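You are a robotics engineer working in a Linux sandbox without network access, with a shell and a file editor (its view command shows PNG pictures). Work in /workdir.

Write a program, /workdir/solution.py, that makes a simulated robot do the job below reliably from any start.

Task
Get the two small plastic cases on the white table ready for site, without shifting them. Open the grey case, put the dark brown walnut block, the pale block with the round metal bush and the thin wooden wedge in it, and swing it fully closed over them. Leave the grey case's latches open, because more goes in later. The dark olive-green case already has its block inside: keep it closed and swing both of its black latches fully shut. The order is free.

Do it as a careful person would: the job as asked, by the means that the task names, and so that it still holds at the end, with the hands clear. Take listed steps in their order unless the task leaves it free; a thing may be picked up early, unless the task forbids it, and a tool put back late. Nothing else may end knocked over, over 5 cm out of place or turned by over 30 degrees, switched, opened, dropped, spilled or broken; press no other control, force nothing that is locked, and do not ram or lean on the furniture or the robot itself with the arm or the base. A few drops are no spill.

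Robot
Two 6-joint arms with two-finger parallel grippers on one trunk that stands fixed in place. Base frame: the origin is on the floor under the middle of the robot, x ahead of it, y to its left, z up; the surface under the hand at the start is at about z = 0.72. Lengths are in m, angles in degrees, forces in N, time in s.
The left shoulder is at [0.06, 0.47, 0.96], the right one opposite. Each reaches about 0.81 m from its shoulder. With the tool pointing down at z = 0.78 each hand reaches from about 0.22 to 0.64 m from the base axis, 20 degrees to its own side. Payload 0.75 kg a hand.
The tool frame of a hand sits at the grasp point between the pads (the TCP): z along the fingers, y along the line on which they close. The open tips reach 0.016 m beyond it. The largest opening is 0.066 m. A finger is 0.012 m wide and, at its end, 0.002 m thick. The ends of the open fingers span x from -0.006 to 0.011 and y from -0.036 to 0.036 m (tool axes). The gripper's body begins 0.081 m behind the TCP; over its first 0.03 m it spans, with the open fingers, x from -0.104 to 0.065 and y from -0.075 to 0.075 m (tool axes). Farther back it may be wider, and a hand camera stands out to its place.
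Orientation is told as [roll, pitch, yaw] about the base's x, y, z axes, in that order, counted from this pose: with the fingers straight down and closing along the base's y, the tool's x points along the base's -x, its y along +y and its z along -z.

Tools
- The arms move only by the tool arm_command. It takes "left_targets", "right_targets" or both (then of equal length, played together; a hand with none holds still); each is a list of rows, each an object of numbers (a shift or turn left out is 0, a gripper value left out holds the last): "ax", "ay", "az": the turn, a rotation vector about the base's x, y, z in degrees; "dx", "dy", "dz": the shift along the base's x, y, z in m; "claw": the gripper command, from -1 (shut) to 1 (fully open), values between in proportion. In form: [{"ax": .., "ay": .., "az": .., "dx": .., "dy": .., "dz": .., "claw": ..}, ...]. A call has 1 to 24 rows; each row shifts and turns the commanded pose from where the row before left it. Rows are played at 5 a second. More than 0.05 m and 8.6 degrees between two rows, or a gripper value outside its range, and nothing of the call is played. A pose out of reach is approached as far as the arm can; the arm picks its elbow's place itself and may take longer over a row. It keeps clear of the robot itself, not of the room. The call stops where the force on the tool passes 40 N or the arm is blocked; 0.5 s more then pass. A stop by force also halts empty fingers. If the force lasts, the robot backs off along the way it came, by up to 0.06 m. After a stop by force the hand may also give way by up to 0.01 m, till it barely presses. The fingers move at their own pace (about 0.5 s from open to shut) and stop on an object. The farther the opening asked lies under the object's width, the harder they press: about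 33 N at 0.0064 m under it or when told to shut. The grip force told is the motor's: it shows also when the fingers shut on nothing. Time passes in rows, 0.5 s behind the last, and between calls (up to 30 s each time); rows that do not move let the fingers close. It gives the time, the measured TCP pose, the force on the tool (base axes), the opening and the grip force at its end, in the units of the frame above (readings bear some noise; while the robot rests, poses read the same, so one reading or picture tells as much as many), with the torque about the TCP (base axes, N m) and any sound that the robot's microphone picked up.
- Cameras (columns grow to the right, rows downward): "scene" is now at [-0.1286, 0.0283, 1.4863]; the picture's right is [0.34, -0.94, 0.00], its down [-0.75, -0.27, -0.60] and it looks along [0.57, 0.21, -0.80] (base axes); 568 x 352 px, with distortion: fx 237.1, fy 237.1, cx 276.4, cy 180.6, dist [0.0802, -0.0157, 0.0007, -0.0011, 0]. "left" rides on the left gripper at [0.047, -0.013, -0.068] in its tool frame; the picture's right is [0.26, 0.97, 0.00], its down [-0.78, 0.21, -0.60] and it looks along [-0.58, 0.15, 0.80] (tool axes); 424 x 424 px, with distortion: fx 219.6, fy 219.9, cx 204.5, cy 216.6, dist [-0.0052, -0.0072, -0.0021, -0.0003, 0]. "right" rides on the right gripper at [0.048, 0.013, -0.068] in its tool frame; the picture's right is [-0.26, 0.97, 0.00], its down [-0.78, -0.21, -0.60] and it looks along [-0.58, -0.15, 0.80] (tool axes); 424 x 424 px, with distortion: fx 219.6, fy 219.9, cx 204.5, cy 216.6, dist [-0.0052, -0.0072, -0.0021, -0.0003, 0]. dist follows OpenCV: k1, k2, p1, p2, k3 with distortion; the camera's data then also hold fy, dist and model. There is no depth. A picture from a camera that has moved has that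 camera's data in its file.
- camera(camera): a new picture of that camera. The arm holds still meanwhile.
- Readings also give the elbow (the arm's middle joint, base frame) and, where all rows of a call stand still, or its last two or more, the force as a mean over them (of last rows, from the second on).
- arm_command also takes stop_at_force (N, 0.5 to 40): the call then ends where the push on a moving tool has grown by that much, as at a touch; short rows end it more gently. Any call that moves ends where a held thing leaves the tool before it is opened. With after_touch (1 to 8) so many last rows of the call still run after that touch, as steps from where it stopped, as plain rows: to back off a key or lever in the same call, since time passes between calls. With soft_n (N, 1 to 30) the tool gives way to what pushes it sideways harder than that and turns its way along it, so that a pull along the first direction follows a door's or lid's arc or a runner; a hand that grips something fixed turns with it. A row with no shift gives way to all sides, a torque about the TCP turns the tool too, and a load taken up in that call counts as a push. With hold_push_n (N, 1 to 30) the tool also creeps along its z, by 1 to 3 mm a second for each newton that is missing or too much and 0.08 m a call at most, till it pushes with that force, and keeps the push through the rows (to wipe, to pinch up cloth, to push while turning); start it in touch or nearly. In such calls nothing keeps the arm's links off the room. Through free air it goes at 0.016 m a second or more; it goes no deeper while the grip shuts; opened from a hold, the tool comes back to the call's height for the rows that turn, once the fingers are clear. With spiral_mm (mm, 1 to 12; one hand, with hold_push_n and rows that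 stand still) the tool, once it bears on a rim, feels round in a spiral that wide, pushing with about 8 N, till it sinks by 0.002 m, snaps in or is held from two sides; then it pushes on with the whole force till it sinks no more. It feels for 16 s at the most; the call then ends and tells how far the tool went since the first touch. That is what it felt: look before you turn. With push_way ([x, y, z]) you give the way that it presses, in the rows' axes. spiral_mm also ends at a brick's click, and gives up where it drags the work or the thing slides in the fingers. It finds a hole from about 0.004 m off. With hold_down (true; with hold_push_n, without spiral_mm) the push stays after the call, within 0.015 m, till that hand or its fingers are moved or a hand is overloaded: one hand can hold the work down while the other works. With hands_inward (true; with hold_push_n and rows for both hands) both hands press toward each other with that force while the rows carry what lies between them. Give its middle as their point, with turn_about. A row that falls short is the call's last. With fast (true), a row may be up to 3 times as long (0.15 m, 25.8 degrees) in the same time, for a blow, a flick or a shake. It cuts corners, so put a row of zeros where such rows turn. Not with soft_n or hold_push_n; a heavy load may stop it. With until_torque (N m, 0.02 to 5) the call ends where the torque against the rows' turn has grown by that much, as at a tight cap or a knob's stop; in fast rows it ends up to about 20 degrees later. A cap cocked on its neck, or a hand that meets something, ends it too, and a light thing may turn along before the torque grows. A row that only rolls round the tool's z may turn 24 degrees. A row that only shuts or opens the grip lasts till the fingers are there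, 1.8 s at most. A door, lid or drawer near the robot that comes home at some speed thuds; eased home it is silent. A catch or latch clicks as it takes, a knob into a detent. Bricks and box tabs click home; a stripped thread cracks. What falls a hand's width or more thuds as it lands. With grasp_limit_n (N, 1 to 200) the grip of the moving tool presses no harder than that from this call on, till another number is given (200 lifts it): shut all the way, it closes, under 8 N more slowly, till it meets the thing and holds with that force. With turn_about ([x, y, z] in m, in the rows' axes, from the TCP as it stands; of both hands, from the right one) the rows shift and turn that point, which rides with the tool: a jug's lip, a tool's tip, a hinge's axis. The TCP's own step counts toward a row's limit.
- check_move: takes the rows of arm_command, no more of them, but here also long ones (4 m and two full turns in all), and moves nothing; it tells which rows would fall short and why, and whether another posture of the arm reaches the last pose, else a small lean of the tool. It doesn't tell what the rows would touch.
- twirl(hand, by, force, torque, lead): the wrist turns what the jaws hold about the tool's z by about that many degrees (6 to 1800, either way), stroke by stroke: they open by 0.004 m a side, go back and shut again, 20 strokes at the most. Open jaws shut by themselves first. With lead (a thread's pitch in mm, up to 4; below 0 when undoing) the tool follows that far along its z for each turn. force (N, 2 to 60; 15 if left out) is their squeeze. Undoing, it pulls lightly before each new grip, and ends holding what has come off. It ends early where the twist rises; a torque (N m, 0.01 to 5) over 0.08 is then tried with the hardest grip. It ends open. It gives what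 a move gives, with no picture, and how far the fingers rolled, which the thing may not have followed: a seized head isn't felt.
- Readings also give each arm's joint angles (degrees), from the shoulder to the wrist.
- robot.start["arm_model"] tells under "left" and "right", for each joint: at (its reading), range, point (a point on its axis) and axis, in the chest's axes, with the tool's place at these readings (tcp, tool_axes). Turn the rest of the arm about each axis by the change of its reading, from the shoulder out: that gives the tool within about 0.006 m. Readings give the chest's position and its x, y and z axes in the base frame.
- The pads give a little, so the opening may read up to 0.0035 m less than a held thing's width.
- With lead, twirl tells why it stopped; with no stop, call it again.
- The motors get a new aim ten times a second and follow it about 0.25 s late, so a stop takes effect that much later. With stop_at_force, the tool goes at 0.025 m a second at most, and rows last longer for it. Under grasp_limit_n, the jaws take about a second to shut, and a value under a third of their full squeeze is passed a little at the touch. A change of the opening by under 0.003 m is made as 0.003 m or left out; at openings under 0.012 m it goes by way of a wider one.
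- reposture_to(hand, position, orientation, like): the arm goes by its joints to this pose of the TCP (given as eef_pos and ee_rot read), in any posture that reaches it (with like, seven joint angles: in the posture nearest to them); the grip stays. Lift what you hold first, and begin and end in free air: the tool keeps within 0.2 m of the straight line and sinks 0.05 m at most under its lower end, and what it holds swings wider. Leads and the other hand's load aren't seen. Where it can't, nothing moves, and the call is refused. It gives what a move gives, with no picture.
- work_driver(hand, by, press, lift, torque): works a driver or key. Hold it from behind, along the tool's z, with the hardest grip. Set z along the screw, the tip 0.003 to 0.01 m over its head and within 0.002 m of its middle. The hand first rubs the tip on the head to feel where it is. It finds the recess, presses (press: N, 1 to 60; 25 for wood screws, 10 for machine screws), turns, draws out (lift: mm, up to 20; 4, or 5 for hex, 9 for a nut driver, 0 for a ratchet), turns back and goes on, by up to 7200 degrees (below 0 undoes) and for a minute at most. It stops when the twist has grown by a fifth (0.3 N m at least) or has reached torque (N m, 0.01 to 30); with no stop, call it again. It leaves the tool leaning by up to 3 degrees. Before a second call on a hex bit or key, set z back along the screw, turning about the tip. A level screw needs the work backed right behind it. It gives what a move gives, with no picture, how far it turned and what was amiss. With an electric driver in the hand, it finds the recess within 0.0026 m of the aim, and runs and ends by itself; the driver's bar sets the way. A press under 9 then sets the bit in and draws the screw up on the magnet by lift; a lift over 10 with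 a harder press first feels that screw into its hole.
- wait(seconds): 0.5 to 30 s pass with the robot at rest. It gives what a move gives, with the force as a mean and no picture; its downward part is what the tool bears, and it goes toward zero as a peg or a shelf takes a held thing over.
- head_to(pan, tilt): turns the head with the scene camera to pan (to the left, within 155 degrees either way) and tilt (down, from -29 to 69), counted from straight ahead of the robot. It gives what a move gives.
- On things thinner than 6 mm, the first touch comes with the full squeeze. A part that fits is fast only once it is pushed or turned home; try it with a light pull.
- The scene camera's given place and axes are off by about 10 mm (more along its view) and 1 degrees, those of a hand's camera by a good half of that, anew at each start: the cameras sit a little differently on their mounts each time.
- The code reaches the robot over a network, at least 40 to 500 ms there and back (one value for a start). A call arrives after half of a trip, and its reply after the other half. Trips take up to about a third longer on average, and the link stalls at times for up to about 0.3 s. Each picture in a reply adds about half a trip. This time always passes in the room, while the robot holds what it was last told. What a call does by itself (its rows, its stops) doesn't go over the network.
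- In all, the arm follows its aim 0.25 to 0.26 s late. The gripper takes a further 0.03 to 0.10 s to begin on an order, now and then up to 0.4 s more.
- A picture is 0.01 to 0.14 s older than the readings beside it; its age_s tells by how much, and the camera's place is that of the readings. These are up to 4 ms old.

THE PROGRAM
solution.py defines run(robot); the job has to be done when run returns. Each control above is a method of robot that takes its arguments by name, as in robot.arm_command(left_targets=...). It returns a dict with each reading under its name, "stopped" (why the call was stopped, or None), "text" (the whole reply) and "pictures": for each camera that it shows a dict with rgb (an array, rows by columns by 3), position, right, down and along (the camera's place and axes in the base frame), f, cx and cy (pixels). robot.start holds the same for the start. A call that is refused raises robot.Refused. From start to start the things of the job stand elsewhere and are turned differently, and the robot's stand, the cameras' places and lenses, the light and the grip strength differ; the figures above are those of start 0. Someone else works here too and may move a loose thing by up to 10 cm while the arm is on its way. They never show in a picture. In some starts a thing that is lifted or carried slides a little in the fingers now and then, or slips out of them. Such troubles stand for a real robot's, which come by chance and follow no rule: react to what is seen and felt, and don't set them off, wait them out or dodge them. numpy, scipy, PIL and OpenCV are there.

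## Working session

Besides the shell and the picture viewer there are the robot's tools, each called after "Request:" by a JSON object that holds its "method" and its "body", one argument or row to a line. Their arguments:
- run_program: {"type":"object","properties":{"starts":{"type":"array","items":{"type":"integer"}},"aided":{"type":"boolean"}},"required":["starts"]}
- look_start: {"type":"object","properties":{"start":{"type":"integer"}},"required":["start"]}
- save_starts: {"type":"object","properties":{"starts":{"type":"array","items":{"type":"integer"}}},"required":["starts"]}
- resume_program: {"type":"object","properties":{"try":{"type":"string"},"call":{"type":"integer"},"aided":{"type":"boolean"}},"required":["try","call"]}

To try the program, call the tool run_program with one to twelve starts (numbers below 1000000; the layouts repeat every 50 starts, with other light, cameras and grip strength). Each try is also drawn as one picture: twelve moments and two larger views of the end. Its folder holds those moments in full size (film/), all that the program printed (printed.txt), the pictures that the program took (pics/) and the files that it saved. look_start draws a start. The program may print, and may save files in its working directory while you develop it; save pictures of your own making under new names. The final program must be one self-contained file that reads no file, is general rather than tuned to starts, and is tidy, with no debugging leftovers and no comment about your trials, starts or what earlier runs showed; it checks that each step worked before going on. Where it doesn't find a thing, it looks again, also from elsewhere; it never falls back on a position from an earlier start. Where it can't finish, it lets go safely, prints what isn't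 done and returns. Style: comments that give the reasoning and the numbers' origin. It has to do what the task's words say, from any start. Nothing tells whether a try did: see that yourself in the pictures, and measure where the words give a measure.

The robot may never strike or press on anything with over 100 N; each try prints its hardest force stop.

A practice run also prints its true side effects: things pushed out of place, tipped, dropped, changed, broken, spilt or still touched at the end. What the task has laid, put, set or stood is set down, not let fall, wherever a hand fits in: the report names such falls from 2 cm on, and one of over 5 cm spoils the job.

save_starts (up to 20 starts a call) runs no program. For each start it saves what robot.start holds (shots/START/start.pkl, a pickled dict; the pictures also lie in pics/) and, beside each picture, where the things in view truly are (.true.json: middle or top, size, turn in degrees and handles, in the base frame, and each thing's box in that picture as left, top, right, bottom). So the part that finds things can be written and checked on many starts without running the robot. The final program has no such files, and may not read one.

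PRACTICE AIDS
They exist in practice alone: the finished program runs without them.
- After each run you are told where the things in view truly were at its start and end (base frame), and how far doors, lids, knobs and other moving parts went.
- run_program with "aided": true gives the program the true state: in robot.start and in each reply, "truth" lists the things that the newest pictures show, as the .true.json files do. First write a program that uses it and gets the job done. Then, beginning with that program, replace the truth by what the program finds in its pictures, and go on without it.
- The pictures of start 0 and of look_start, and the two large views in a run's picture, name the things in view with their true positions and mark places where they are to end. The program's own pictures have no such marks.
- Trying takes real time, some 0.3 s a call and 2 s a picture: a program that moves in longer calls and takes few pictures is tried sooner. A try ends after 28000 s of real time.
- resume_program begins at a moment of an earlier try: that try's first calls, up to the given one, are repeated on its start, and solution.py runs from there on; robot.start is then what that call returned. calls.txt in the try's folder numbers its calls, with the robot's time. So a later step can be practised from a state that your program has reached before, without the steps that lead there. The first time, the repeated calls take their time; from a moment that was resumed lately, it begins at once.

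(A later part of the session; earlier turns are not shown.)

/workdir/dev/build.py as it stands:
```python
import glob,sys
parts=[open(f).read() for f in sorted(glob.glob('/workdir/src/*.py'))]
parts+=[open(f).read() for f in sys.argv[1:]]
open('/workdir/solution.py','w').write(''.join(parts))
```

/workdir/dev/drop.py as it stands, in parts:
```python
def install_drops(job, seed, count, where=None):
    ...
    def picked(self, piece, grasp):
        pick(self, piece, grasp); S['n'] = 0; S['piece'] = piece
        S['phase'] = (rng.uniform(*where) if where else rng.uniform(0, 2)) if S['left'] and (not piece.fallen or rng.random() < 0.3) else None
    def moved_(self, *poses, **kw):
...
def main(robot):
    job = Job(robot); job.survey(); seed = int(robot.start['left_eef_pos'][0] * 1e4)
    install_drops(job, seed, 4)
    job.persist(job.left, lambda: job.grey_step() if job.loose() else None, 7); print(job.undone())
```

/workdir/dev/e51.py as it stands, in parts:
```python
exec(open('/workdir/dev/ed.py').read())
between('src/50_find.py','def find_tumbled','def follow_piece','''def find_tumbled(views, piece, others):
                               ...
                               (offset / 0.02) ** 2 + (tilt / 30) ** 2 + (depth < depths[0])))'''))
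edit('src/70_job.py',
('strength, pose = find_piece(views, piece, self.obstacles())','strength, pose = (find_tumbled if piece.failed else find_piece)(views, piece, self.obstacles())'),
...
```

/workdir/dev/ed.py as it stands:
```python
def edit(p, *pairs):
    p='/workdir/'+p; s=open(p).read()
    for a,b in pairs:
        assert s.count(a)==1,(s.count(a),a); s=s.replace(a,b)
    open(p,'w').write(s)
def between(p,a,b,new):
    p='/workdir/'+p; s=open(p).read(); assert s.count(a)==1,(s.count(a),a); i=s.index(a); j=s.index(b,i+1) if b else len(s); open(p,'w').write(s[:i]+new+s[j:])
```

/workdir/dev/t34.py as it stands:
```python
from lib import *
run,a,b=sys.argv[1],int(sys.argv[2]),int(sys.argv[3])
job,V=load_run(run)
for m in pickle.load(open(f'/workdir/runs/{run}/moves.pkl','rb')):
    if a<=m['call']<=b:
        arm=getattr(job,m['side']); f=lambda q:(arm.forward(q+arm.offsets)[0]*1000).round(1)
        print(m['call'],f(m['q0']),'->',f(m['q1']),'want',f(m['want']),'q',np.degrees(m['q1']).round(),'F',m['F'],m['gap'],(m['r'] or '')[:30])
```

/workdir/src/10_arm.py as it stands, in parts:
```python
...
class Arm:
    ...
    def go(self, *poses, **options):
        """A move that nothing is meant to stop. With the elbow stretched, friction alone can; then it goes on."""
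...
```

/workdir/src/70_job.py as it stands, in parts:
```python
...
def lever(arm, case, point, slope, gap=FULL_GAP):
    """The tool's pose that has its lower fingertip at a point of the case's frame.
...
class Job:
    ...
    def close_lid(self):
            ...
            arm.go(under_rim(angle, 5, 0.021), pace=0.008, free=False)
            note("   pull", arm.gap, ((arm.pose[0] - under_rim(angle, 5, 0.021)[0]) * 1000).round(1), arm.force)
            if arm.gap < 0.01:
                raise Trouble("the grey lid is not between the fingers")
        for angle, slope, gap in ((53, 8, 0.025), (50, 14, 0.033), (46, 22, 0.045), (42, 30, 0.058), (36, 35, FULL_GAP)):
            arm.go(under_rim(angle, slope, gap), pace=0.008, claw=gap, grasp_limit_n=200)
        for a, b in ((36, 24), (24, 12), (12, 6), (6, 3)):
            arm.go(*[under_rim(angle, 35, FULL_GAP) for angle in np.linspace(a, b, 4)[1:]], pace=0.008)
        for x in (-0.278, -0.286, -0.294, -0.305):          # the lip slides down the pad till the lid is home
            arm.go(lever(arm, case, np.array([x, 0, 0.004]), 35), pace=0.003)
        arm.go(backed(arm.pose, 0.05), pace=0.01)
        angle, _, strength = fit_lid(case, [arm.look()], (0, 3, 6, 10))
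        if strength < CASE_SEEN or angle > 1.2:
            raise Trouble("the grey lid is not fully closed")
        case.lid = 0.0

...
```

Request:
{"method": "resume_program", "body": {
  "try": "032_start26",
  "call": 233,
  "aided": true
}}

```text
start 26: the program ran to its end; ended at 579 s after 80 calls; force stops 0; side effects: none; picture: runs/034_start26/film.png
truly, at the start (base frame, m): rough walnut block middle [0.417, 0.459, 0.74], turned -111.0 degrees; bushed block middle [0.303, 0.375, 0.74], turned -171.0 degrees; left latch middle [0.374, 0.03, 0.804], turned to 70.0 degrees (shut 0.0, open 70.0); right latch middle [0.374, -0.11, 0.804], turned to 70.0 degrees (shut 0.0, open 70.0); oak wedge middle [0.3, 0.14, 0.729], turned 90.0 degrees; hinge jig case lid middle [0.548, -0.04, 0.854], turned to -0.0 degrees (shut 0.0, open 105.0); hinge jig case middle [0.529, -0.04, 0.776], turned -90.0 degrees; right latch middle [0.364, 0.183, 0.765], turned to 70.0 degrees (shut 0.0, open 70.0); left latch middle [0.363, 0.324, 0.765], turned to 70.0 degrees (shut 0.0, open 70.0); brass bush middle [0.303, 0.375, 0.765], slid to 0.0 (shut 0.0, open 0.016); pull jig case lid middle [0.537, 0.255, 0.815], turned to -0.0 degrees (shut 0.0, open 105.0); shop rag middle [0.468, 0.201, 0.721], its own corners [[0.613, 0.09, 0.721], [0.572, 0.345, 0.721], [0.332, 0.31, 0.721], [0.373, 0.055, 0.721]], 100% lying open; pull jig case middle [0.519, 0.255, 0.757], turned -90.0 degrees; nut driver middle [0.335, 0.629, 0.853], turned 90.0 degrees; nut driver middle [0.44, 0.629, 0.853], turned 90.0 degrees
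truly, at the end (base frame, m): left latch middle [0.374, 0.03, 0.804], turned to 70.0 degrees (shut 0.0, open 70.0); right latch middle [0.374, -0.11, 0.804], turned to 70.0 degrees (shut 0.0, open 70.0); left latch middle [0.363, 0.324, 0.765], turned to 70.0 degrees (shut 0.0, open 70.0); nut driver middle [0.335, 0.629, 0.853], turned 90.0 degrees; right latch middle [0.364, 0.184, 0.765], turned to 70.0 degrees (shut 0.0, open 70.0); pull jig case lid middle [0.537, 0.255, 0.815], turned to -0.0 degrees (shut 0.0, open 105.0); pull jig case middle [0.518, 0.255, 0.757], turned -90.0 degrees; shop rag middle [0.468, 0.201, 0.721], its own corners [[0.613, 0.09, 0.721], [0.572, 0.345, 0.721], [0.332, 0.31, 0.721], [0.373, 0.055, 0.721]], 100% lying open; hinge jig case lid middle [0.548, -0.04, 0.854], turned to -0.0 degrees (shut 0.0, open 105.0)
truly, parts that move: left latch turns from 0 (shut) to 70 (open) degrees: 70 at the start, 70 to 70 on the way, 70 at the end; right latch turns from 0 (shut) to 70 (open) degrees: 70 at the start, 70 to 70 on the way, 70 at the end; hinge jig case lid turns from 0 (shut) to 105 (open) degrees: -0 at the start, -0 to -0 on the way, -0 at the end; right latch turns from 0 (shut) to 70 (open) degrees: 70 at the start, 70 to 70 on the way, 70 at the end; left latch turns from 0 (shut) to 70 (open) degrees: 70 at the start, 70 to 70 on the way, 70 at the end; brass bush slides from 0 (shut) to 16 (open) mm: 0 at the start, 0 to 0 on the way, 0 at the end; pull jig case lid turns from 0 (shut) to 105 (open) degrees: -0 at the start, -0 to 81.4 on the way, -0 at the end; right latch turns from 0 (shut) to 70 (open) degrees: 70 at the start, 70 to 70 on the way, 70 at the end
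['a latch of the olive case is not shut', 'a latch of the olive case is not shut']
cpu 14
```

```bash
cd /workdir && cut -c1-230 runs/034_start26/notes.txt | grep -v feel
```

```text
[460 c252] lid [79.8 -0.   0.8  0.9] 0.74
[460 c252] grey case [0.6934 0.2519 0.7964 0.1327] 0.51
[460 c252] walnut block [574.4 297.3 769.4] yaw 170.8 tilt 19.6 0.45 TRUE roughlock [563 302 767] 172.0 20
[460 c252] mark pull c [519 255 757] -89.0 0 | pull  l 80.1 | hinge l -0.0
[460 c252] pack walnut block cost 2.3 room 2 hold [21.  0. 14.] shift [8. 0. 4.]
[482 c256] near walnut block [572.6 297.  768.3] yaw 170.8 tilt 19.6 0.55 TRUE roughlock [563 302 767] 172.0 20
[484 c258] near walnut block [572.5 296.7 768.6] yaw 171.1 tilt 19.6 0.54 TRUE roughlock [563 302 767] 172.0 20
[495 c266] gap 0.0595
[499 c269] in hand [ 0.9  0.3  0.5 -0.6] 0.4 0.4 gap 0.0595 [585.5 293.9 860. ] yaw 171.6 tilt 20.2 TRUE roughlock [576 299 859] 173.0 20
[502 c271] in hand [ 1.3 -0.5 -0.6 -0.6] 0.52 0.52 gap 0.0595 [594.3 270.3 842.7] yaw -179.6 tilt 1.0 TRUE roughlock [585 275 841] -178.0 0
[514 c280] set [592.8 270.5 747.7] yaw -179.4 tilt 0.0 [-1.5 -2.2 -0.7] 0.51 TRUE roughlock [584 276 746] -178.0 0
[514 c280] mark pull c [520 254 757] -90.0 0 | pull  l 79.8 | hinge l -0.0
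[529 c287] lid [79.7 -0.  -2.2 -3.8] 0.51
[538 c292] pinch 0.0166
[540 c293]    pull 0.0173 [-1.1  0.7  1.9] [17.9 -8.8 -2. ]
[542 c294]    pull 0.0175 [-2.6  0.8  1. ] [15.9 -9.6 -3.7]
[543 c295]    pull 0.0177 [-2.6  1.2  1.3] [ 16.  -10.    0.1]
[546 c296]    pull 0.0189 [-2.8  1.3  2.5] [14.3 -8.3 -1.1]
[568 c308] HEARD thud
[572 c311] lid [ 0.2 -5.2 -1.  -4.4] 0.53
```

```bash
cd /workdir && grep -c "thud" runs/0{23,24,25,26,27,29,30,33,34}_start*/notes.txt 2>/dev/null; sed -n 60,90p runs/034_start26/calls.txt | cut -c1-200; python3 dev/t34.py 034_start26 296 311 2>&1 | cut -c1-200
```

```text
runs/023_start1/notes.txt:0
runs/023_start2/notes.txt:0
runs/023_start3/notes.txt:0
runs/023_start4/notes.txt:0
runs/023_start5/notes.txt:0
runs/023_start6/notes.txt:1
runs/024_start6/notes.txt:0
runs/025_start6/notes.txt:0
runs/026_start6/notes.txt:0
runs/027_start6/notes.txt:0
runs/029_start11/notes.txt:0
runs/029_start12/notes.txt:0
runs/029_start6/notes.txt:0
runs/029_start7/notes.txt:0
runs/029_start8/notes.txt:0
runs/029_start9/notes.txt:0
runs/030_start13/notes.txt:0
runs/030_start14/notes.txt:0
runs/030_start15/notes.txt:0
runs/030_start16/notes.txt:0
runs/030_start17/notes.txt:0
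runs/030_start18/notes.txt:0
runs/030_start19/notes.txt:0
runs/030_start20/notes.txt:0
runs/033_start21/notes.txt:0
runs/034_start26/notes.txt:1
60 114.1 s camera
61 116.4 s arm_command
62 117.9 s arm_command
63 119.2 s arm_command
64 120.7 s arm_command
65 123.0 s arm_command
66 123.2 s camera
67 124.8 s arm_command
68 126.5 s arm_command
69 128.0 s arm_command
70 128.1 s camera
71 129.5 s arm_command
72 133.6 s arm_command
73 133.8 s camera
74 136.6 s arm_command
75 136.8 s camera
76 140.2 s arm_command
77 140.3 s camera
78 142.9 s arm_command
79 143.1 s camera
80 147.7 s arm_command
81 147.9 s camera
82 151.5 s arm_command
83 151.7 s camera
84 154.3 s arm_command
85 154.5 s camera
86 158.5 s arm_command
87 158.7 s camera
88 162.3 s arm_command
89 162.4 s camera
90 175.6 s arm_command
296 [ 563.8  247.7 1048.6] -> [ 539.2  247.8 1035.4] want [ 542.   246.6 1032.9] q [  36.   12.  116. -118.   52.   47.] F [14.3 -8.3 -1.1] 0.0189 
297 [ 539.2  247.8 1035.4] -> [ 528.3  249.3 1027.3] want [ 531.1  246.6 1026.5] q [  37.   11.  118. -115.   50.   45.] F [13.5 -8.9 -7.5] 0.025 
298 [ 528.3  249.3 1027.3] -> [ 521.8  249.  1021.3] want [ 521.9  246.7 1021.1] q [  37.    9.  117. -107.   45.   38.] F [  1.1   0.6 -11.8] 0.0331 
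299 [ 521.8  249.  1021.3] -> [ 511.1  246.3 1012.7] want [ 512.   246.8 1012.9] q [ 38.   7. 116. -91.  40.  24.] F [  1.7  -0.8 -12.4] 0.0455 
300 [ 511.1  246.3 1012.7] -> [ 504.2  246.3 1005.4] want [ 504.6  246.9 1003.3] q [ 37.   6. 114. -74.  37.   7.] F [ 0.8 -1.4 -9. ] 0.0586 
301 [ 504.2  246.3 1005.4] -> [487.8 247.2 982.6] want [490.7 247.  982.9] q [ 38.   6. 116. -67.  37.   3.] F [ 4.4 -2.1  1.4] 0.0658 
302 [487.8 247.2 982.6] -> [455.1 250.4 941.4] want [455.9 247.2 936.1] q [ 41.   6. 125. -80.  38.  22.] F [1.  0.3 5. ] 0.0658 
303 [455.1 250.4 941.4] -> [436.7 246.7 881.5] want [437.7 247.5 880.5] q [ 44.  14. 130. -96.  41.  43.] F [ 3.  -0.4  5.6] 0.0658 
304 [436.7 246.7 881.5] -> [432.2 248.  852. ] want [433.  247.7 851.6] q [  44.   19.  131. -102.   42.   51.] F [ 2.5 -1.4  6.6] 0.0658 
305 [432.2 248.  852. ] -> [431.9 248.  837. ] want [431.9 247.7 836.9] q [  44.   21.  131. -105.   43.   56.] F [ 1.5 -0.4  4.9] 0.0659 
306 [431.9 248.  837. ] -> [422.9 248.6 834.5] want [421.2 247.8 836.6] q [  46.   21.  132. -106.   44.   57.] F [ 10.   -8.2 -12.2] 0.0658 
307 [422.9 248.6 834.5] -> [412.5 247.8 837.1] want [413.2 247.8 836.6] q [  47.   20.  134. -104.   45.   57.] F [  8.6  -8.1 -13.1] 0.0658 
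308 [412.5 247.8 837.1] -> [405.5 248.  836. ] want [405.2 247.8 836.6] q [  48.   20.  135. -104.   46.   58.] F [  9.4  -7.4 -12.8] 0.0658 
309 [405.5 248.  836. ] -> [395.1 247.9 838.5] want [394.2 247.7 836.6] q [  50.   19.  136. -103.   47.   59.] F [  8.2  -5.7 -11.3] 0.0657 
310 [395.1 247.9 838.5] -> [353.7 248.4 868. ] want [353.9 247.9 866.9] q [ 57.  10. 141. -93.  49.  53.] F [  8.4  -8.9 -10.1] 0.0657 
```

```bash
cd /workdir && cat > dev/e52.py <<'EOF'
exec(open('/workdir/dev/ed.py').read())
edit('src/70_job.py',
('''        for x in (-0.278, -0.286, -0.294, -0.305):          # the lip slides down the pad till the lid is home
            arm.go(lever(arm, case, np.array([x, 0, 0.004]), 35), pace=0.003)
''','''        for x, z in ((-0.278, 0.004), (-0.285, 0.003), (-0.292, 0.001), (-0.305, 0)):
            arm.go(lever(arm, case, np.array([x, 0, z]), 35), pace=0.003)       # the lip slides down the pad till it is home
'''))
EOF
python3 dev/e52.py; sed -i 's/rng.uniform(0, 2)/rng.uniform(0.8, 2)/; s/install_drops(job, seed, 4)/install_drops(job, seed, 3)/' dev/drop.py; python3 dev/build.py dev/spy.py dev/drop.py
```

```text
(no output)
```

Request:
{"method": "run_program", "body": {
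  "starts": [21,27,28,29,30],
  "aided": true
}}

```text
start 21: the program ran to its end; ended at 484 s after 254 calls; force stops 0; side effects: jig case lid was changed; rough block was dropped, not set down; rough walnut block was let fall 7 cm into its place; bushed block was let fall 5 cm into its place; picture: runs/035_start21/film.png
truly, at the start (base frame, m): rough walnut block middle [0.481, 0.382, 0.74], turned -12.0 degrees; bushed block middle [0.351, 0.229, 0.741], turned 87.0 degrees; left latch middle [0.424, -0.02, 0.804], turned to 70.0 degrees (shut 0.0, open 70.0); right latch middle [0.424, -0.161, 0.804], turned to 70.0 degrees (shut 0.0, open 70.0); oak wedge middle [0.35, 0.09, 0.729], turned 90.0 degrees; hinge jig case lid middle [0.598, -0.09, 0.854], turned to -0.0 degrees (shut 0.0, open 105.0); brass bush middle [0.35, 0.229, 0.765], slid to 0.0 (shut 0.0, open 0.016); right latch middle [0.414, 0.133, 0.765], turned to 70.0 degrees (shut 0.0, open 70.0); left latch middle [0.414, 0.274, 0.765], turned to 70.0 degrees (shut 0.0, open 70.0); hinge jig case middle [0.579, -0.09, 0.776], turned -90.0 degrees; pull jig case lid middle [0.587, 0.205, 0.815], turned to -0.0 degrees (shut 0.0, open 105.0); shop rag middle [0.518, 0.151, 0.721], its own corners [[0.664, 0.04, 0.721], [0.622, 0.295, 0.721], [0.382, 0.26, 0.721], [0.423, 0.004, 0.721]], 100% lying open; pull jig case middle [0.569, 0.205, 0.757], turned -90.0 degrees; nut driver middle [0.385, 0.579, 0.853], turned 90.0 degrees
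truly, at the end (base frame, m): rough walnut block middle [0.612, 0.254, 0.746], turned -6.0 degrees; pull jig case inside top [0.59, 0.204, 0.726], turned -90.0 degrees; bushed block middle [0.511, 0.22, 0.767], turned -158.0 degrees; left latch middle [0.424, -0.02, 0.804], turned to 70.0 degrees (shut 0.0, open 70.0); right latch middle [0.424, -0.161, 0.804], turned to 70.0 degrees (shut 0.0, open 70.0); oak wedge middle [0.589, 0.171, 0.735], turned 1.0 degrees; nut driver middle [0.385, 0.579, 0.853], turned 90.0 degrees; left latch middle [0.415, 0.274, 0.766], turned to 70.0 degrees (shut 0.0, open 70.0); right latch middle [0.415, 0.133, 0.766], turned to 70.0 degrees (shut 0.0, open 70.0); hinge jig case lid middle [0.598, -0.09, 0.854], turned to -0.0 degrees (shut 0.0, open 105.0); pull jig case middle [0.57, 0.204, 0.757], turned -90.0 degrees; shop rag middle [0.518, 0.151, 0.721], its own corners [[0.664, 0.04, 0.721], [0.622, 0.295, 0.721], [0.382, 0.26, 0.721], [0.423, 0.004, 0.721]], 100% lying open; screwdriver middle [0.407, 0.712, 0.74], turned 90.0 degrees; tool tote middle [0.449, 0.711, 0.888], turned 90.0 degrees
truly, parts that move: left latch turns from 0 (shut) to 70 (open) degrees: 70 at the start, 70 to 70 on the way, 70 at the end; right latch turns from 0 (shut) to 70 (open) degrees: 70 at the start, 70 to 70 on the way, 70 at the end; hinge jig case lid turns from 0 (shut) to 105 (open) degrees: -0 at the start, -0 to -0 on the way, -0 at the end; brass bush slides from 0 (shut) to 16 (open) mm: 0 at the start, 0 to 0 on the way, 0 at the end; right latch turns from 0 (shut) to 70 (open) degrees: 70 at the start, 70 to 70 on the way, 70 at the end; left latch turns from 0 (shut) to 70 (open) degrees: 70 at the start, 70 to 70 on the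 way, 70 at the end; pull jig case lid turns from 0 (shut) to 105 (open) degrees: -0 at the start, -0 to 83.8 on the way, 83.8 at the end; right latch turns from 0 (shut) to 70 (open) degrees: 70 at the start, 70 to 70 on the way, 70 at the end
A step failed: the left arm was stopped: the held thing left the tool.
A step failed: the left arm was stopped: the held thing left the tool.
A step failed: the left arm was stopped: the held thing left the tool.
A step failed: the walnut block fell into the case, and there is no room to lift it and set it down.
['the grey case is not closed', 'a latch of the olive case is not shut', 'a latch of the olive case is not shut']
cpu 82

start 27: the program ran to its end; ended at 708 s after 352 calls; force stops 0; side effects: jig case lid was changed; wedge was dropped, not set down; oak wedge was let fall 11 cm into its place; picture: runs/035_start27/film.png
truly, at the start (base frame, m): rough walnut block middle [0.4, 0.39, 0.74], turned 90.0 degrees; bushed block middle [0.307, 0.307, 0.74], turned -104.0 degrees; left latch middle [0.374, -0.02, 0.804], turned to 70.0 degrees (shut 0.0, open 70.0); right latch middle [0.374, -0.16, 0.804], turned to 70.0 degrees (shut 0.0, open 70.0); oak wedge middle [0.298, 0.039, 0.729], turned 105.0 degrees; left latch middle [0.363, 0.274, 0.765], turned to 70.0 degrees (shut 0.0, open 70.0); brass bush middle [0.307, 0.307, 0.765], slid to 0.0 (shut 0.0, open 0.016); pull jig case lid middle [0.537, 0.205, 0.815], turned to -0.0 degrees (shut 0.0, open 105.0); right latch middle [0.364, 0.133, 0.765], turned to 70.0 degrees (shut 0.0, open 70.0); hinge jig case lid middle [0.548, -0.09, 0.854], turned to -0.0 degrees (shut 0.0, open 105.0); pull jig case middle [0.519, 0.205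, 0.757], turned -90.0 degrees; shop rag middle [0.468, 0.151, 0.721], its own corners [[0.613, 0.04, 0.721], [0.572, 0.295, 0.721], [0.332, 0.26, 0.721], [0.373, 0.005, 0.721]], 100% lying open; nut driver middle [0.335, 0.579, 0.853], turned 90.0 degrees; nut driver middle [0.44, 0.579, 0.853], turned 90.0 degrees; hinge jig case middle [0.529, -0.09, 0.776], turned -90.0 degrees
truly, at the end (base frame, m): rough walnut block middle [0.586, 0.224, 0.746], turned 3.0 degrees; bushed block middle [0.477, 0.216, 0.765], turned -4.0 degrees; left latch middle [0.374, -0.02, 0.804], turned to 70.0 degrees (shut 0.0, open 70.0); right latch middle [0.375, -0.16, 0.804], turned to 70.0 degrees (shut 0.0, open 70.0); oak wedge middle [0.388, 0.025, 0.731], turned 22.0 degrees; nut driver middle [0.335, 0.579, 0.853], turned 90.0 degrees; left latch middle [0.371, 0.261, 0.766], turned to 70.0 degrees (shut 0.0, open 70.0); right latch middle [0.378, 0.12, 0.766], turned to 70.0 degrees (shut 0.0, open 70.0); hinge jig case lid middle [0.548, -0.09, 0.854], turned to -0.0 degrees (shut 0.0, open 105.0); pull jig case middle [0.529, 0.198, 0.758], turned -87.0 degrees; shop rag middle [0.468, 0.151, 0.721], its own corners [[0.613, 0.04, 0.721], [0.572, 0.296, 0.721], [0.332, 0.26, 0.721], [0.373, 0.005, 0.721]], 100% lying open; screwdriver middle [0.356, 0.713, 0.74], turned 90.0 degrees; tool tote middle [0.398, 0.712, 0.888], turned 90.0 degrees; pull jig case lid middle [0.692, 0.206, 0.94], turned to 81.0 degrees (shut 0.0, open 105.0); screwdriver middle [0.388, 0.713, 0.74], turned 90.0 degrees; hinge jig case middle [0.529, -0.09, 0.776], turned -90.0 degrees
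truly, parts that move: left latch turns from 0 (shut) to 70 (open) degrees: 70 at the start, 70 to 70 on the way, 70 at the end; right latch turns from 0 (shut) to 70 (open) degrees: 70 at the start, 70 to 70 on the way, 70 at the end; left latch turns from 0 (shut) to 70 (open) degrees: 70 at the start, 70 to 70 on the way, 70 at the end; brass bush slides from 0 (shut) to 16 (open) mm: 0 at the start, 0 to 0 on the way, 0 at the end; pull jig case lid turns from 0 (shut) to 105 (open) degrees: -0 at the start, -0 to 81.8 on the way, 81 at the end; right latch turns from 0 (shut) to 70 (open) degrees: 70 at the start, 70 to 70 on the way, 70 at the end; hinge jig case lid turns from 0 (shut) to 105 (open) degrees: -0 at the start, -0 to -0 on the way, -0 at the end; right latch turns from 0 (shut) to 70 (open) degrees: 70 at the start, 70 to 70 on the way, 70 at the end
A step failed: the left arm was stopped: the held thing left the tool.
A step failed: the left arm was stopped: the held thing left the tool.
A step failed: the left arm was stopped: the held thing left the tool.
A step failed: the bushed block is not between the fingers as it should be.
A step failed: there is no room to grasp the wedge.
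A step failed: the bushed block doesn't show where it was set down.
A step failed: there is no room to grasp the wedge.
['the wedge is not in the grey case', 'the grey case is not closed', 'a latch of the olive case is not shut', 'a latch of the olive case is not shut']
cpu 173

start 28: the program ran to its end; ended at 585 s after 281 calls; force stops 2, the hardest at 40 N; side effects: bushed block on the floor; jig case lid was changed; rough block was dropped, not set down; wedge was dropped, not set down; rough walnut block was let fall 9 cm into its place; oak wedge was let fall 10 cm into its place; picture: runs/035_start28/film.png
truly, at the start (base frame, m): rough walnut block middle [0.434, 0.398, 0.74], turned 25.0 degrees; bushed block middle [0.305, 0.184, 0.741], turned -175.0 degrees; left latch middle [0.374, -0.02, 0.804], turned to 70.0 degrees (shut 0.0, open 70.0); right latch middle [0.374, -0.161, 0.804], turned to 70.0 degrees (shut 0.0, open 70.0); oak wedge middle [0.306, 0.049, 0.729], turned 79.0 degrees; hinge jig case lid middle [0.548, -0.09, 0.854], turned to -0.0 degrees (shut 0.0, open 105.0); brass bush middle [0.305, 0.184, 0.766], slid to 0.0 (shut 0.0, open 0.016); right latch middle [0.364, 0.133, 0.765], turned to 70.0 degrees (shut 0.0, open 70.0); hinge jig case middle [0.529, -0.09, 0.776], turned -90.0 degrees; left latch middle [0.363, 0.274, 0.765], turned to 70.0 degrees (shut 0.0, open 70.0); pull jig case lid middle [0.537, 0.205, 0.815], turned to -0.0 degrees (shut 0.0, open 105.0); shop rag middle [0.468, 0.151, 0.721], its own corners [[0.614, 0.04, 0.721], [0.572, 0.295, 0.721], [0.332, 0.26, 0.721], [0.373, 0.004, 0.721]], 100% lying open; pull jig case middle [0.519, 0.205, 0.757], turned -90.0 degrees
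truly, at the end (base frame, m): rough walnut block middle [0.583, 0.23, 0.746], turned -179.0 degrees; pull jig case inside top [0.541, 0.206, 0.727], turned -89.0 degrees; left latch middle [0.374, -0.02, 0.804], turned to 70.0 degrees (shut 0.0, open 70.0); right latch middle [0.374, -0.161, 0.804], turned to 70.0 degrees (shut 0.0, open 70.0); oak wedge middle [0.536, 0.172, 0.736], turned 1.0 degrees; nut driver middle [0.335, 0.579, 0.853], turned 90.0 degrees; left latch middle [0.364, 0.273, 0.767], turned to 69.4 degrees (shut 0.0, open 70.0); right latch middle [0.367, 0.133, 0.767], turned to 69.2 degrees (shut 0.0, open 70.0); hinge jig case lid middle [0.548, -0.09, 0.854], turned to -0.0 degrees (shut 0.0, open 105.0); pull jig case middle [0.52, 0.206, 0.758], turned -89.0 degrees; shop rag middle [0.468, 0.151, 0.721], its own corners [[0.614, 0.04, 0.721], [0.573, 0.295, 0.721], [0.332, 0.26, 0.721], [0.373, 0.004, 0.721]], 100% lying open; screwdriver middle [0.357, 0.712, 0.74], turned 90.0 degrees; tool tote middle [0.399, 0.711, 0.888], turned 90.0 degrees; screwdriver middle [0.389, 0.712, 0.74], turned 90.0 degrees; pull jig case lid middle [0.69, 0.209, 0.94], turned to 83.4 degrees (shut 0.0, open 105.0); screwdriver middle [0.453, 0.712, 0.74], turned 90.0 degrees
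truly, parts that move: left latch turns from 0 (shut) to 70 (open) degrees: 70 at the start, 70 to 70 on the way, 70 at the end; right latch turns from 0 (shut) to 70 (open) degrees: 70 at the start, 70 to 70 on the way, 70 at the end; hinge jig case lid turns from 0 (shut) to 105 (open) degrees: -0 at the start, -0 to -0 on the way, -0 at the end; brass bush slides from 0 (shut) to 16 (open) mm: 0 at the start, 0 to 0 on the way, 0 at the end; right latch turns from 0 (shut) to 70 (open) degrees: 70 at the start, 70 to 70 on the way, 70 at the end; left latch turns from 0 (shut) to 70 (open) degrees: 70 at the start, 70 to 70 on the way, 70 at the end; pull jig case lid turns from 0 (shut) to 105 (open) degrees: -0 at the start, -0 to 83.4 on the way, 83.4 at the end; right latch turns from 0 (shut) to 70 (open) degrees: 70 at the start, 70 to 70 on the way, 70 at the end
A step failed: the left arm was stopped: the held thing left the tool.
A step failed: the left arm was stopped: the held thing left the tool.
A step failed: the left arm was stopped: the held thing left the tool.
A step failed: there is no room to grasp the bushed block.
A step failed: the bushed block is nowhere to be seen.
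A step failed: there is no room to grasp the bushed block.
A step failed: the bushed block is nowhere to be seen.
['the bushed block is not in the grey case', 'the grey case is not closed', 'a latch of the olive case is not shut', 'a latch of the olive case is not shut']
cpu 138

start 29: the program ran to its end; ended at 453 s after 248 calls; force stops 0; side effects: jig case lid was changed; picture: runs/035_start29/film.png
truly, at the start (base frame, m): rough walnut block middle [0.434, 0.389, 0.74], turned 37.0 degrees; bushed block middle [0.31, 0.368, 0.74], turned -81.0 degrees; left latch middle [0.374, -0.02, 0.804], turned to 70.0 degrees (shut 0.0, open 70.0); right latch middle [0.374, -0.16, 0.804], turned to 70.0 degrees (shut 0.0, open 70.0); oak wedge middle [0.305, 0.029, 0.729], turned -90.0 degrees; hinge jig case lid middle [0.548, -0.09, 0.854], turned to -0.0 degrees (shut 0.0, open 105.0); pull jig case lid middle [0.537, 0.205, 0.815], turned to -0.0 degrees (shut 0.0, open 105.0); left latch middle [0.363, 0.274, 0.765], turned to 70.0 degrees (shut 0.0, open 70.0); right latch middle [0.364, 0.133, 0.765], turned to 70.0 degrees (shut 0.0, open 70.0); hinge jig case middle [0.529, -0.09, 0.776], turned -90.0 degrees; brass bush middle [0.31, 0.368, 0.765], slid to 0.0 (shut 0.0, open 0.016); pull jig case middle [0.519, 0.205, 0.757], turned -90.0 degrees; shop rag middle [0.468, 0.151, 0.721], its own corners [[0.613, 0.04, 0.721], [0.572, 0.295, 0.721], [0.332, 0.26, 0.721], [0.373, 0.005, 0.721]], 100% lying open; nut driver middle [0.335, 0.579, 0.853], turned 90.0 degrees; battery pack middle [0.712, 0.26, 0.758], turned 90.0 degrees
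truly, at the end (base frame, m): rough walnut block middle [0.585, 0.227, 0.756], turned 180.0 degrees; pull jig case inside top [0.54, 0.204, 0.726], turned -90.0 degrees; bushed block middle [0.462, 0.225, 0.747], turned 180.0 degrees; left latch middle [0.374, -0.02, 0.804], turned to 70.0 degrees (shut 0.0, open 70.0); right latch middle [0.374, -0.16, 0.804], turned to 70.0 degrees (shut 0.0, open 70.0); oak wedge middle [0.537, 0.165, 0.735], turned -10.0 degrees; nut driver middle [0.335, 0.579, 0.853], turned 90.0 degrees; left latch middle [0.365, 0.275, 0.766], turned to 70.0 degrees (shut 0.0, open 70.0); brass bush middle [0.462, 0.225, 0.771], slid to 0.0 (shut 0.0, open 0.016); right latch middle [0.365, 0.134, 0.766], turned to 70.0 degrees (shut 0.0, open 70.0); hinge jig case lid middle [0.548, -0.09, 0.854], turned to -0.0 degrees (shut 0.0, open 105.0); pull jig case middle [0.52, 0.204, 0.757], turned -90.0 degrees; shop rag middle [0.468, 0.151, 0.721], its own corners [[0.613, 0.04, 0.721], [0.572, 0.295, 0.721], [0.332, 0.26, 0.721], [0.373, 0.005, 0.721]], 100% lying open; pull jig case lid middle [0.682, 0.204, 0.941], turned to 81.3 degrees (shut 0.0, open 105.0); tool tote middle [0.398, 0.712, 0.888], turned 90.0 degrees; hinge jig case middle [0.529, -0.09, 0.776], turned -90.0 degrees
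truly, parts that move: left latch turns from 0 (shut) to 70 (open) degrees: 70 at the start, 70 to 70 on the way, 70 at the end; right latch turns from 0 (shut) to 70 (open) degrees: 70 at the start, 70 to 70 on the way, 70 at the end; hinge jig case lid turns from 0 (shut) to 105 (open) degrees: -0 at the start, -0 to -0 on the way, -0 at the end; pull jig case lid turns from 0 (shut) to 105 (open) degrees: -0 at the start, -0 to 82 on the way, 81.3 at the end; left latch turns from 0 (shut) to 70 (open) degrees: 70 at the start, 70 to 70 on the way, 70 at the end; right latch turns from 0 (shut) to 70 (open) degrees: 70 at the start, 70 to 70 on the way, 70 at the end; brass bush slides from 0 (shut) to 16 (open) mm: 0 at the start, 0 to 0 on the way, 0 at the end; right latch turns from 0 (shut) to 70 (open) degrees: 70 at the start, 70 to 70 on the way, 70 at the end
A step failed: the left arm was stopped: the held thing left the tool.
A step failed: the left arm was stopped: the held thing left the tool.
A step failed: the left arm was stopped: the held thing left the tool.
['the grey case is not closed', 'a latch of the olive case is not shut', 'a latch of the olive case is not shut']
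cpu 77

start 30: the program ran to its end; ended at 570 s after 295 calls; force stops 0; side effects: bushed block on the floor; jig case lid was changed; wedge was dropped, not set down; oak wedge was let fall 9 cm into its place; picture: runs/035_start30/film.png
truly, at the start (base frame, m): rough walnut block middle [0.424, 0.409, 0.74], turned 53.0 degrees; bushed block middle [0.301, 0.286, 0.74], turned -95.0 degrees; left latch middle [0.374, -0.02, 0.804], turned to 70.0 degrees (shut 0.0, open 70.0); right latch middle [0.374, -0.16, 0.804], turned to 70.0 degrees (shut 0.0, open 70.0); oak wedge middle [0.3, 0.09, 0.729], turned 90.0 degrees; hinge jig case lid middle [0.548, -0.09, 0.854], turned to -0.0 degrees (shut 0.0, open 105.0); brass bush middle [0.301, 0.286, 0.765], slid to 0.0 (shut 0.0, open 0.016); right latch middle [0.364, 0.133, 0.765], turned to 70.0 degrees (shut 0.0, open 70.0); left latch middle [0.363, 0.274, 0.765], turned to 70.0 degrees (shut 0.0, open 70.0); hinge jig case middle [0.529, -0.09, 0.776], turned -90.0 degrees; pull jig case lid middle [0.537, 0.205, 0.815], turned to -0.0 degrees (shut 0.0, open 105.0); shop rag middle [0.468, 0.151, 0.721], its own corners [[0.613, 0.04, 0.721], [0.572, 0.295, 0.721], [0.332, 0.26, 0.721], [0.373, 0.005, 0.721]], 100% lying open; pull jig case middle [0.519, 0.205, 0.757], turned -90.0 degrees; nut driver middle [0.335, 0.579, 0.853], turned 90.0 degrees
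truly, at the end (base frame, m): rough walnut block middle [0.585, 0.227, 0.746], turned 0.0 degrees; pull jig case inside top [0.54, 0.205, 0.727], turned -89.0 degrees; bushed block middle [-0.04, 0.378, 0.03], turned 71.0 degrees; left latch middle [0.374, -0.02, 0.804], turned to 70.0 degrees (shut 0.0, open 70.0); right latch middle [0.374, -0.16, 0.804], turned to 70.0 degrees (shut 0.0, open 70.0); oak wedge middle [0.524, 0.173, 0.736], turned 1.0 degrees; nut driver middle [0.335, 0.579, 0.853], turned 90.0 degrees; left latch middle [0.364, 0.274, 0.767], turned to 70.0 degrees (shut 0.0, open 70.0); right latch middle [0.365, 0.133, 0.767], turned to 69.7 degrees (shut 0.0, open 70.0); hinge jig case lid middle [0.548, -0.09, 0.854], turned to -0.0 degrees (shut 0.0, open 105.0); pull jig case middle [0.519, 0.205, 0.758], turned -89.0 degrees; shop rag middle [0.468, 0.151, 0.721], its own corners [[0.614, 0.04, 0.721], [0.572, 0.295, 0.721], [0.332, 0.26, 0.721], [0.373, 0.005, 0.721]], 100% lying open; screwdriver middle [0.324, 0.713, 0.74], turned 90.0 degrees; tool tote middle [0.398, 0.712, 0.888], turned 90.0 degrees; pull jig case lid middle [0.686, 0.207, 0.94], turned to 82.4 degrees (shut 0.0, open 105.0); screwdriver middle [0.42, 0.713, 0.74], turned 90.0 degrees
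truly, parts that move: left latch turns from 0 (shut) to 70 (open) degrees: 70 at the start, 70 to 70 on the way, 70 at the end; right latch turns from 0 (shut) to 70 (open) degrees: 70 at the start, 70 to 70 on the way, 70 at the end; hinge jig case lid turns from 0 (shut) to 105 (open) degrees: -0 at the start, -0 to -0 on the way, -0 at the end; brass bush slides from 0 (shut) to 16 (open) mm: 0 at the start, 0 to 0 on the way, 0 at the end; right latch turns from 0 (shut) to 70 (open) degrees: 70 at the start, 70 to 70 on the way, 70 at the end; left latch turns from 0 (shut) to 70 (open) degrees: 70 at the start, 70 to 70 on the way, 70 at the end; pull jig case lid turns from 0 (shut) to 105 (open) degrees: -0 at the start, -0 to 82.4 on the way, 82.4 at the end; right latch turns from 0 (shut) to 70 (open) degrees: 70 at the start, 70 to 70 on the way, 70 at the end
A step failed: the left arm was stopped: the held thing left the tool.
A step failed: the left arm was stopped: the held thing left the tool.
A step failed: a finger has met something beside the walnut block.
A step failed: the left arm was stopped: the held thing left the tool.
A step failed: the bushed block is nowhere to be seen.
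A step failed: the bushed block is nowhere to be seen.
A step failed: there is no room to grasp the bushed block.
['the bushed block is not in the grey case', 'the grey case is not closed', 'a latch of the olive case is not shut', 'a latch of the olive case is not shut']
cpu 127
```

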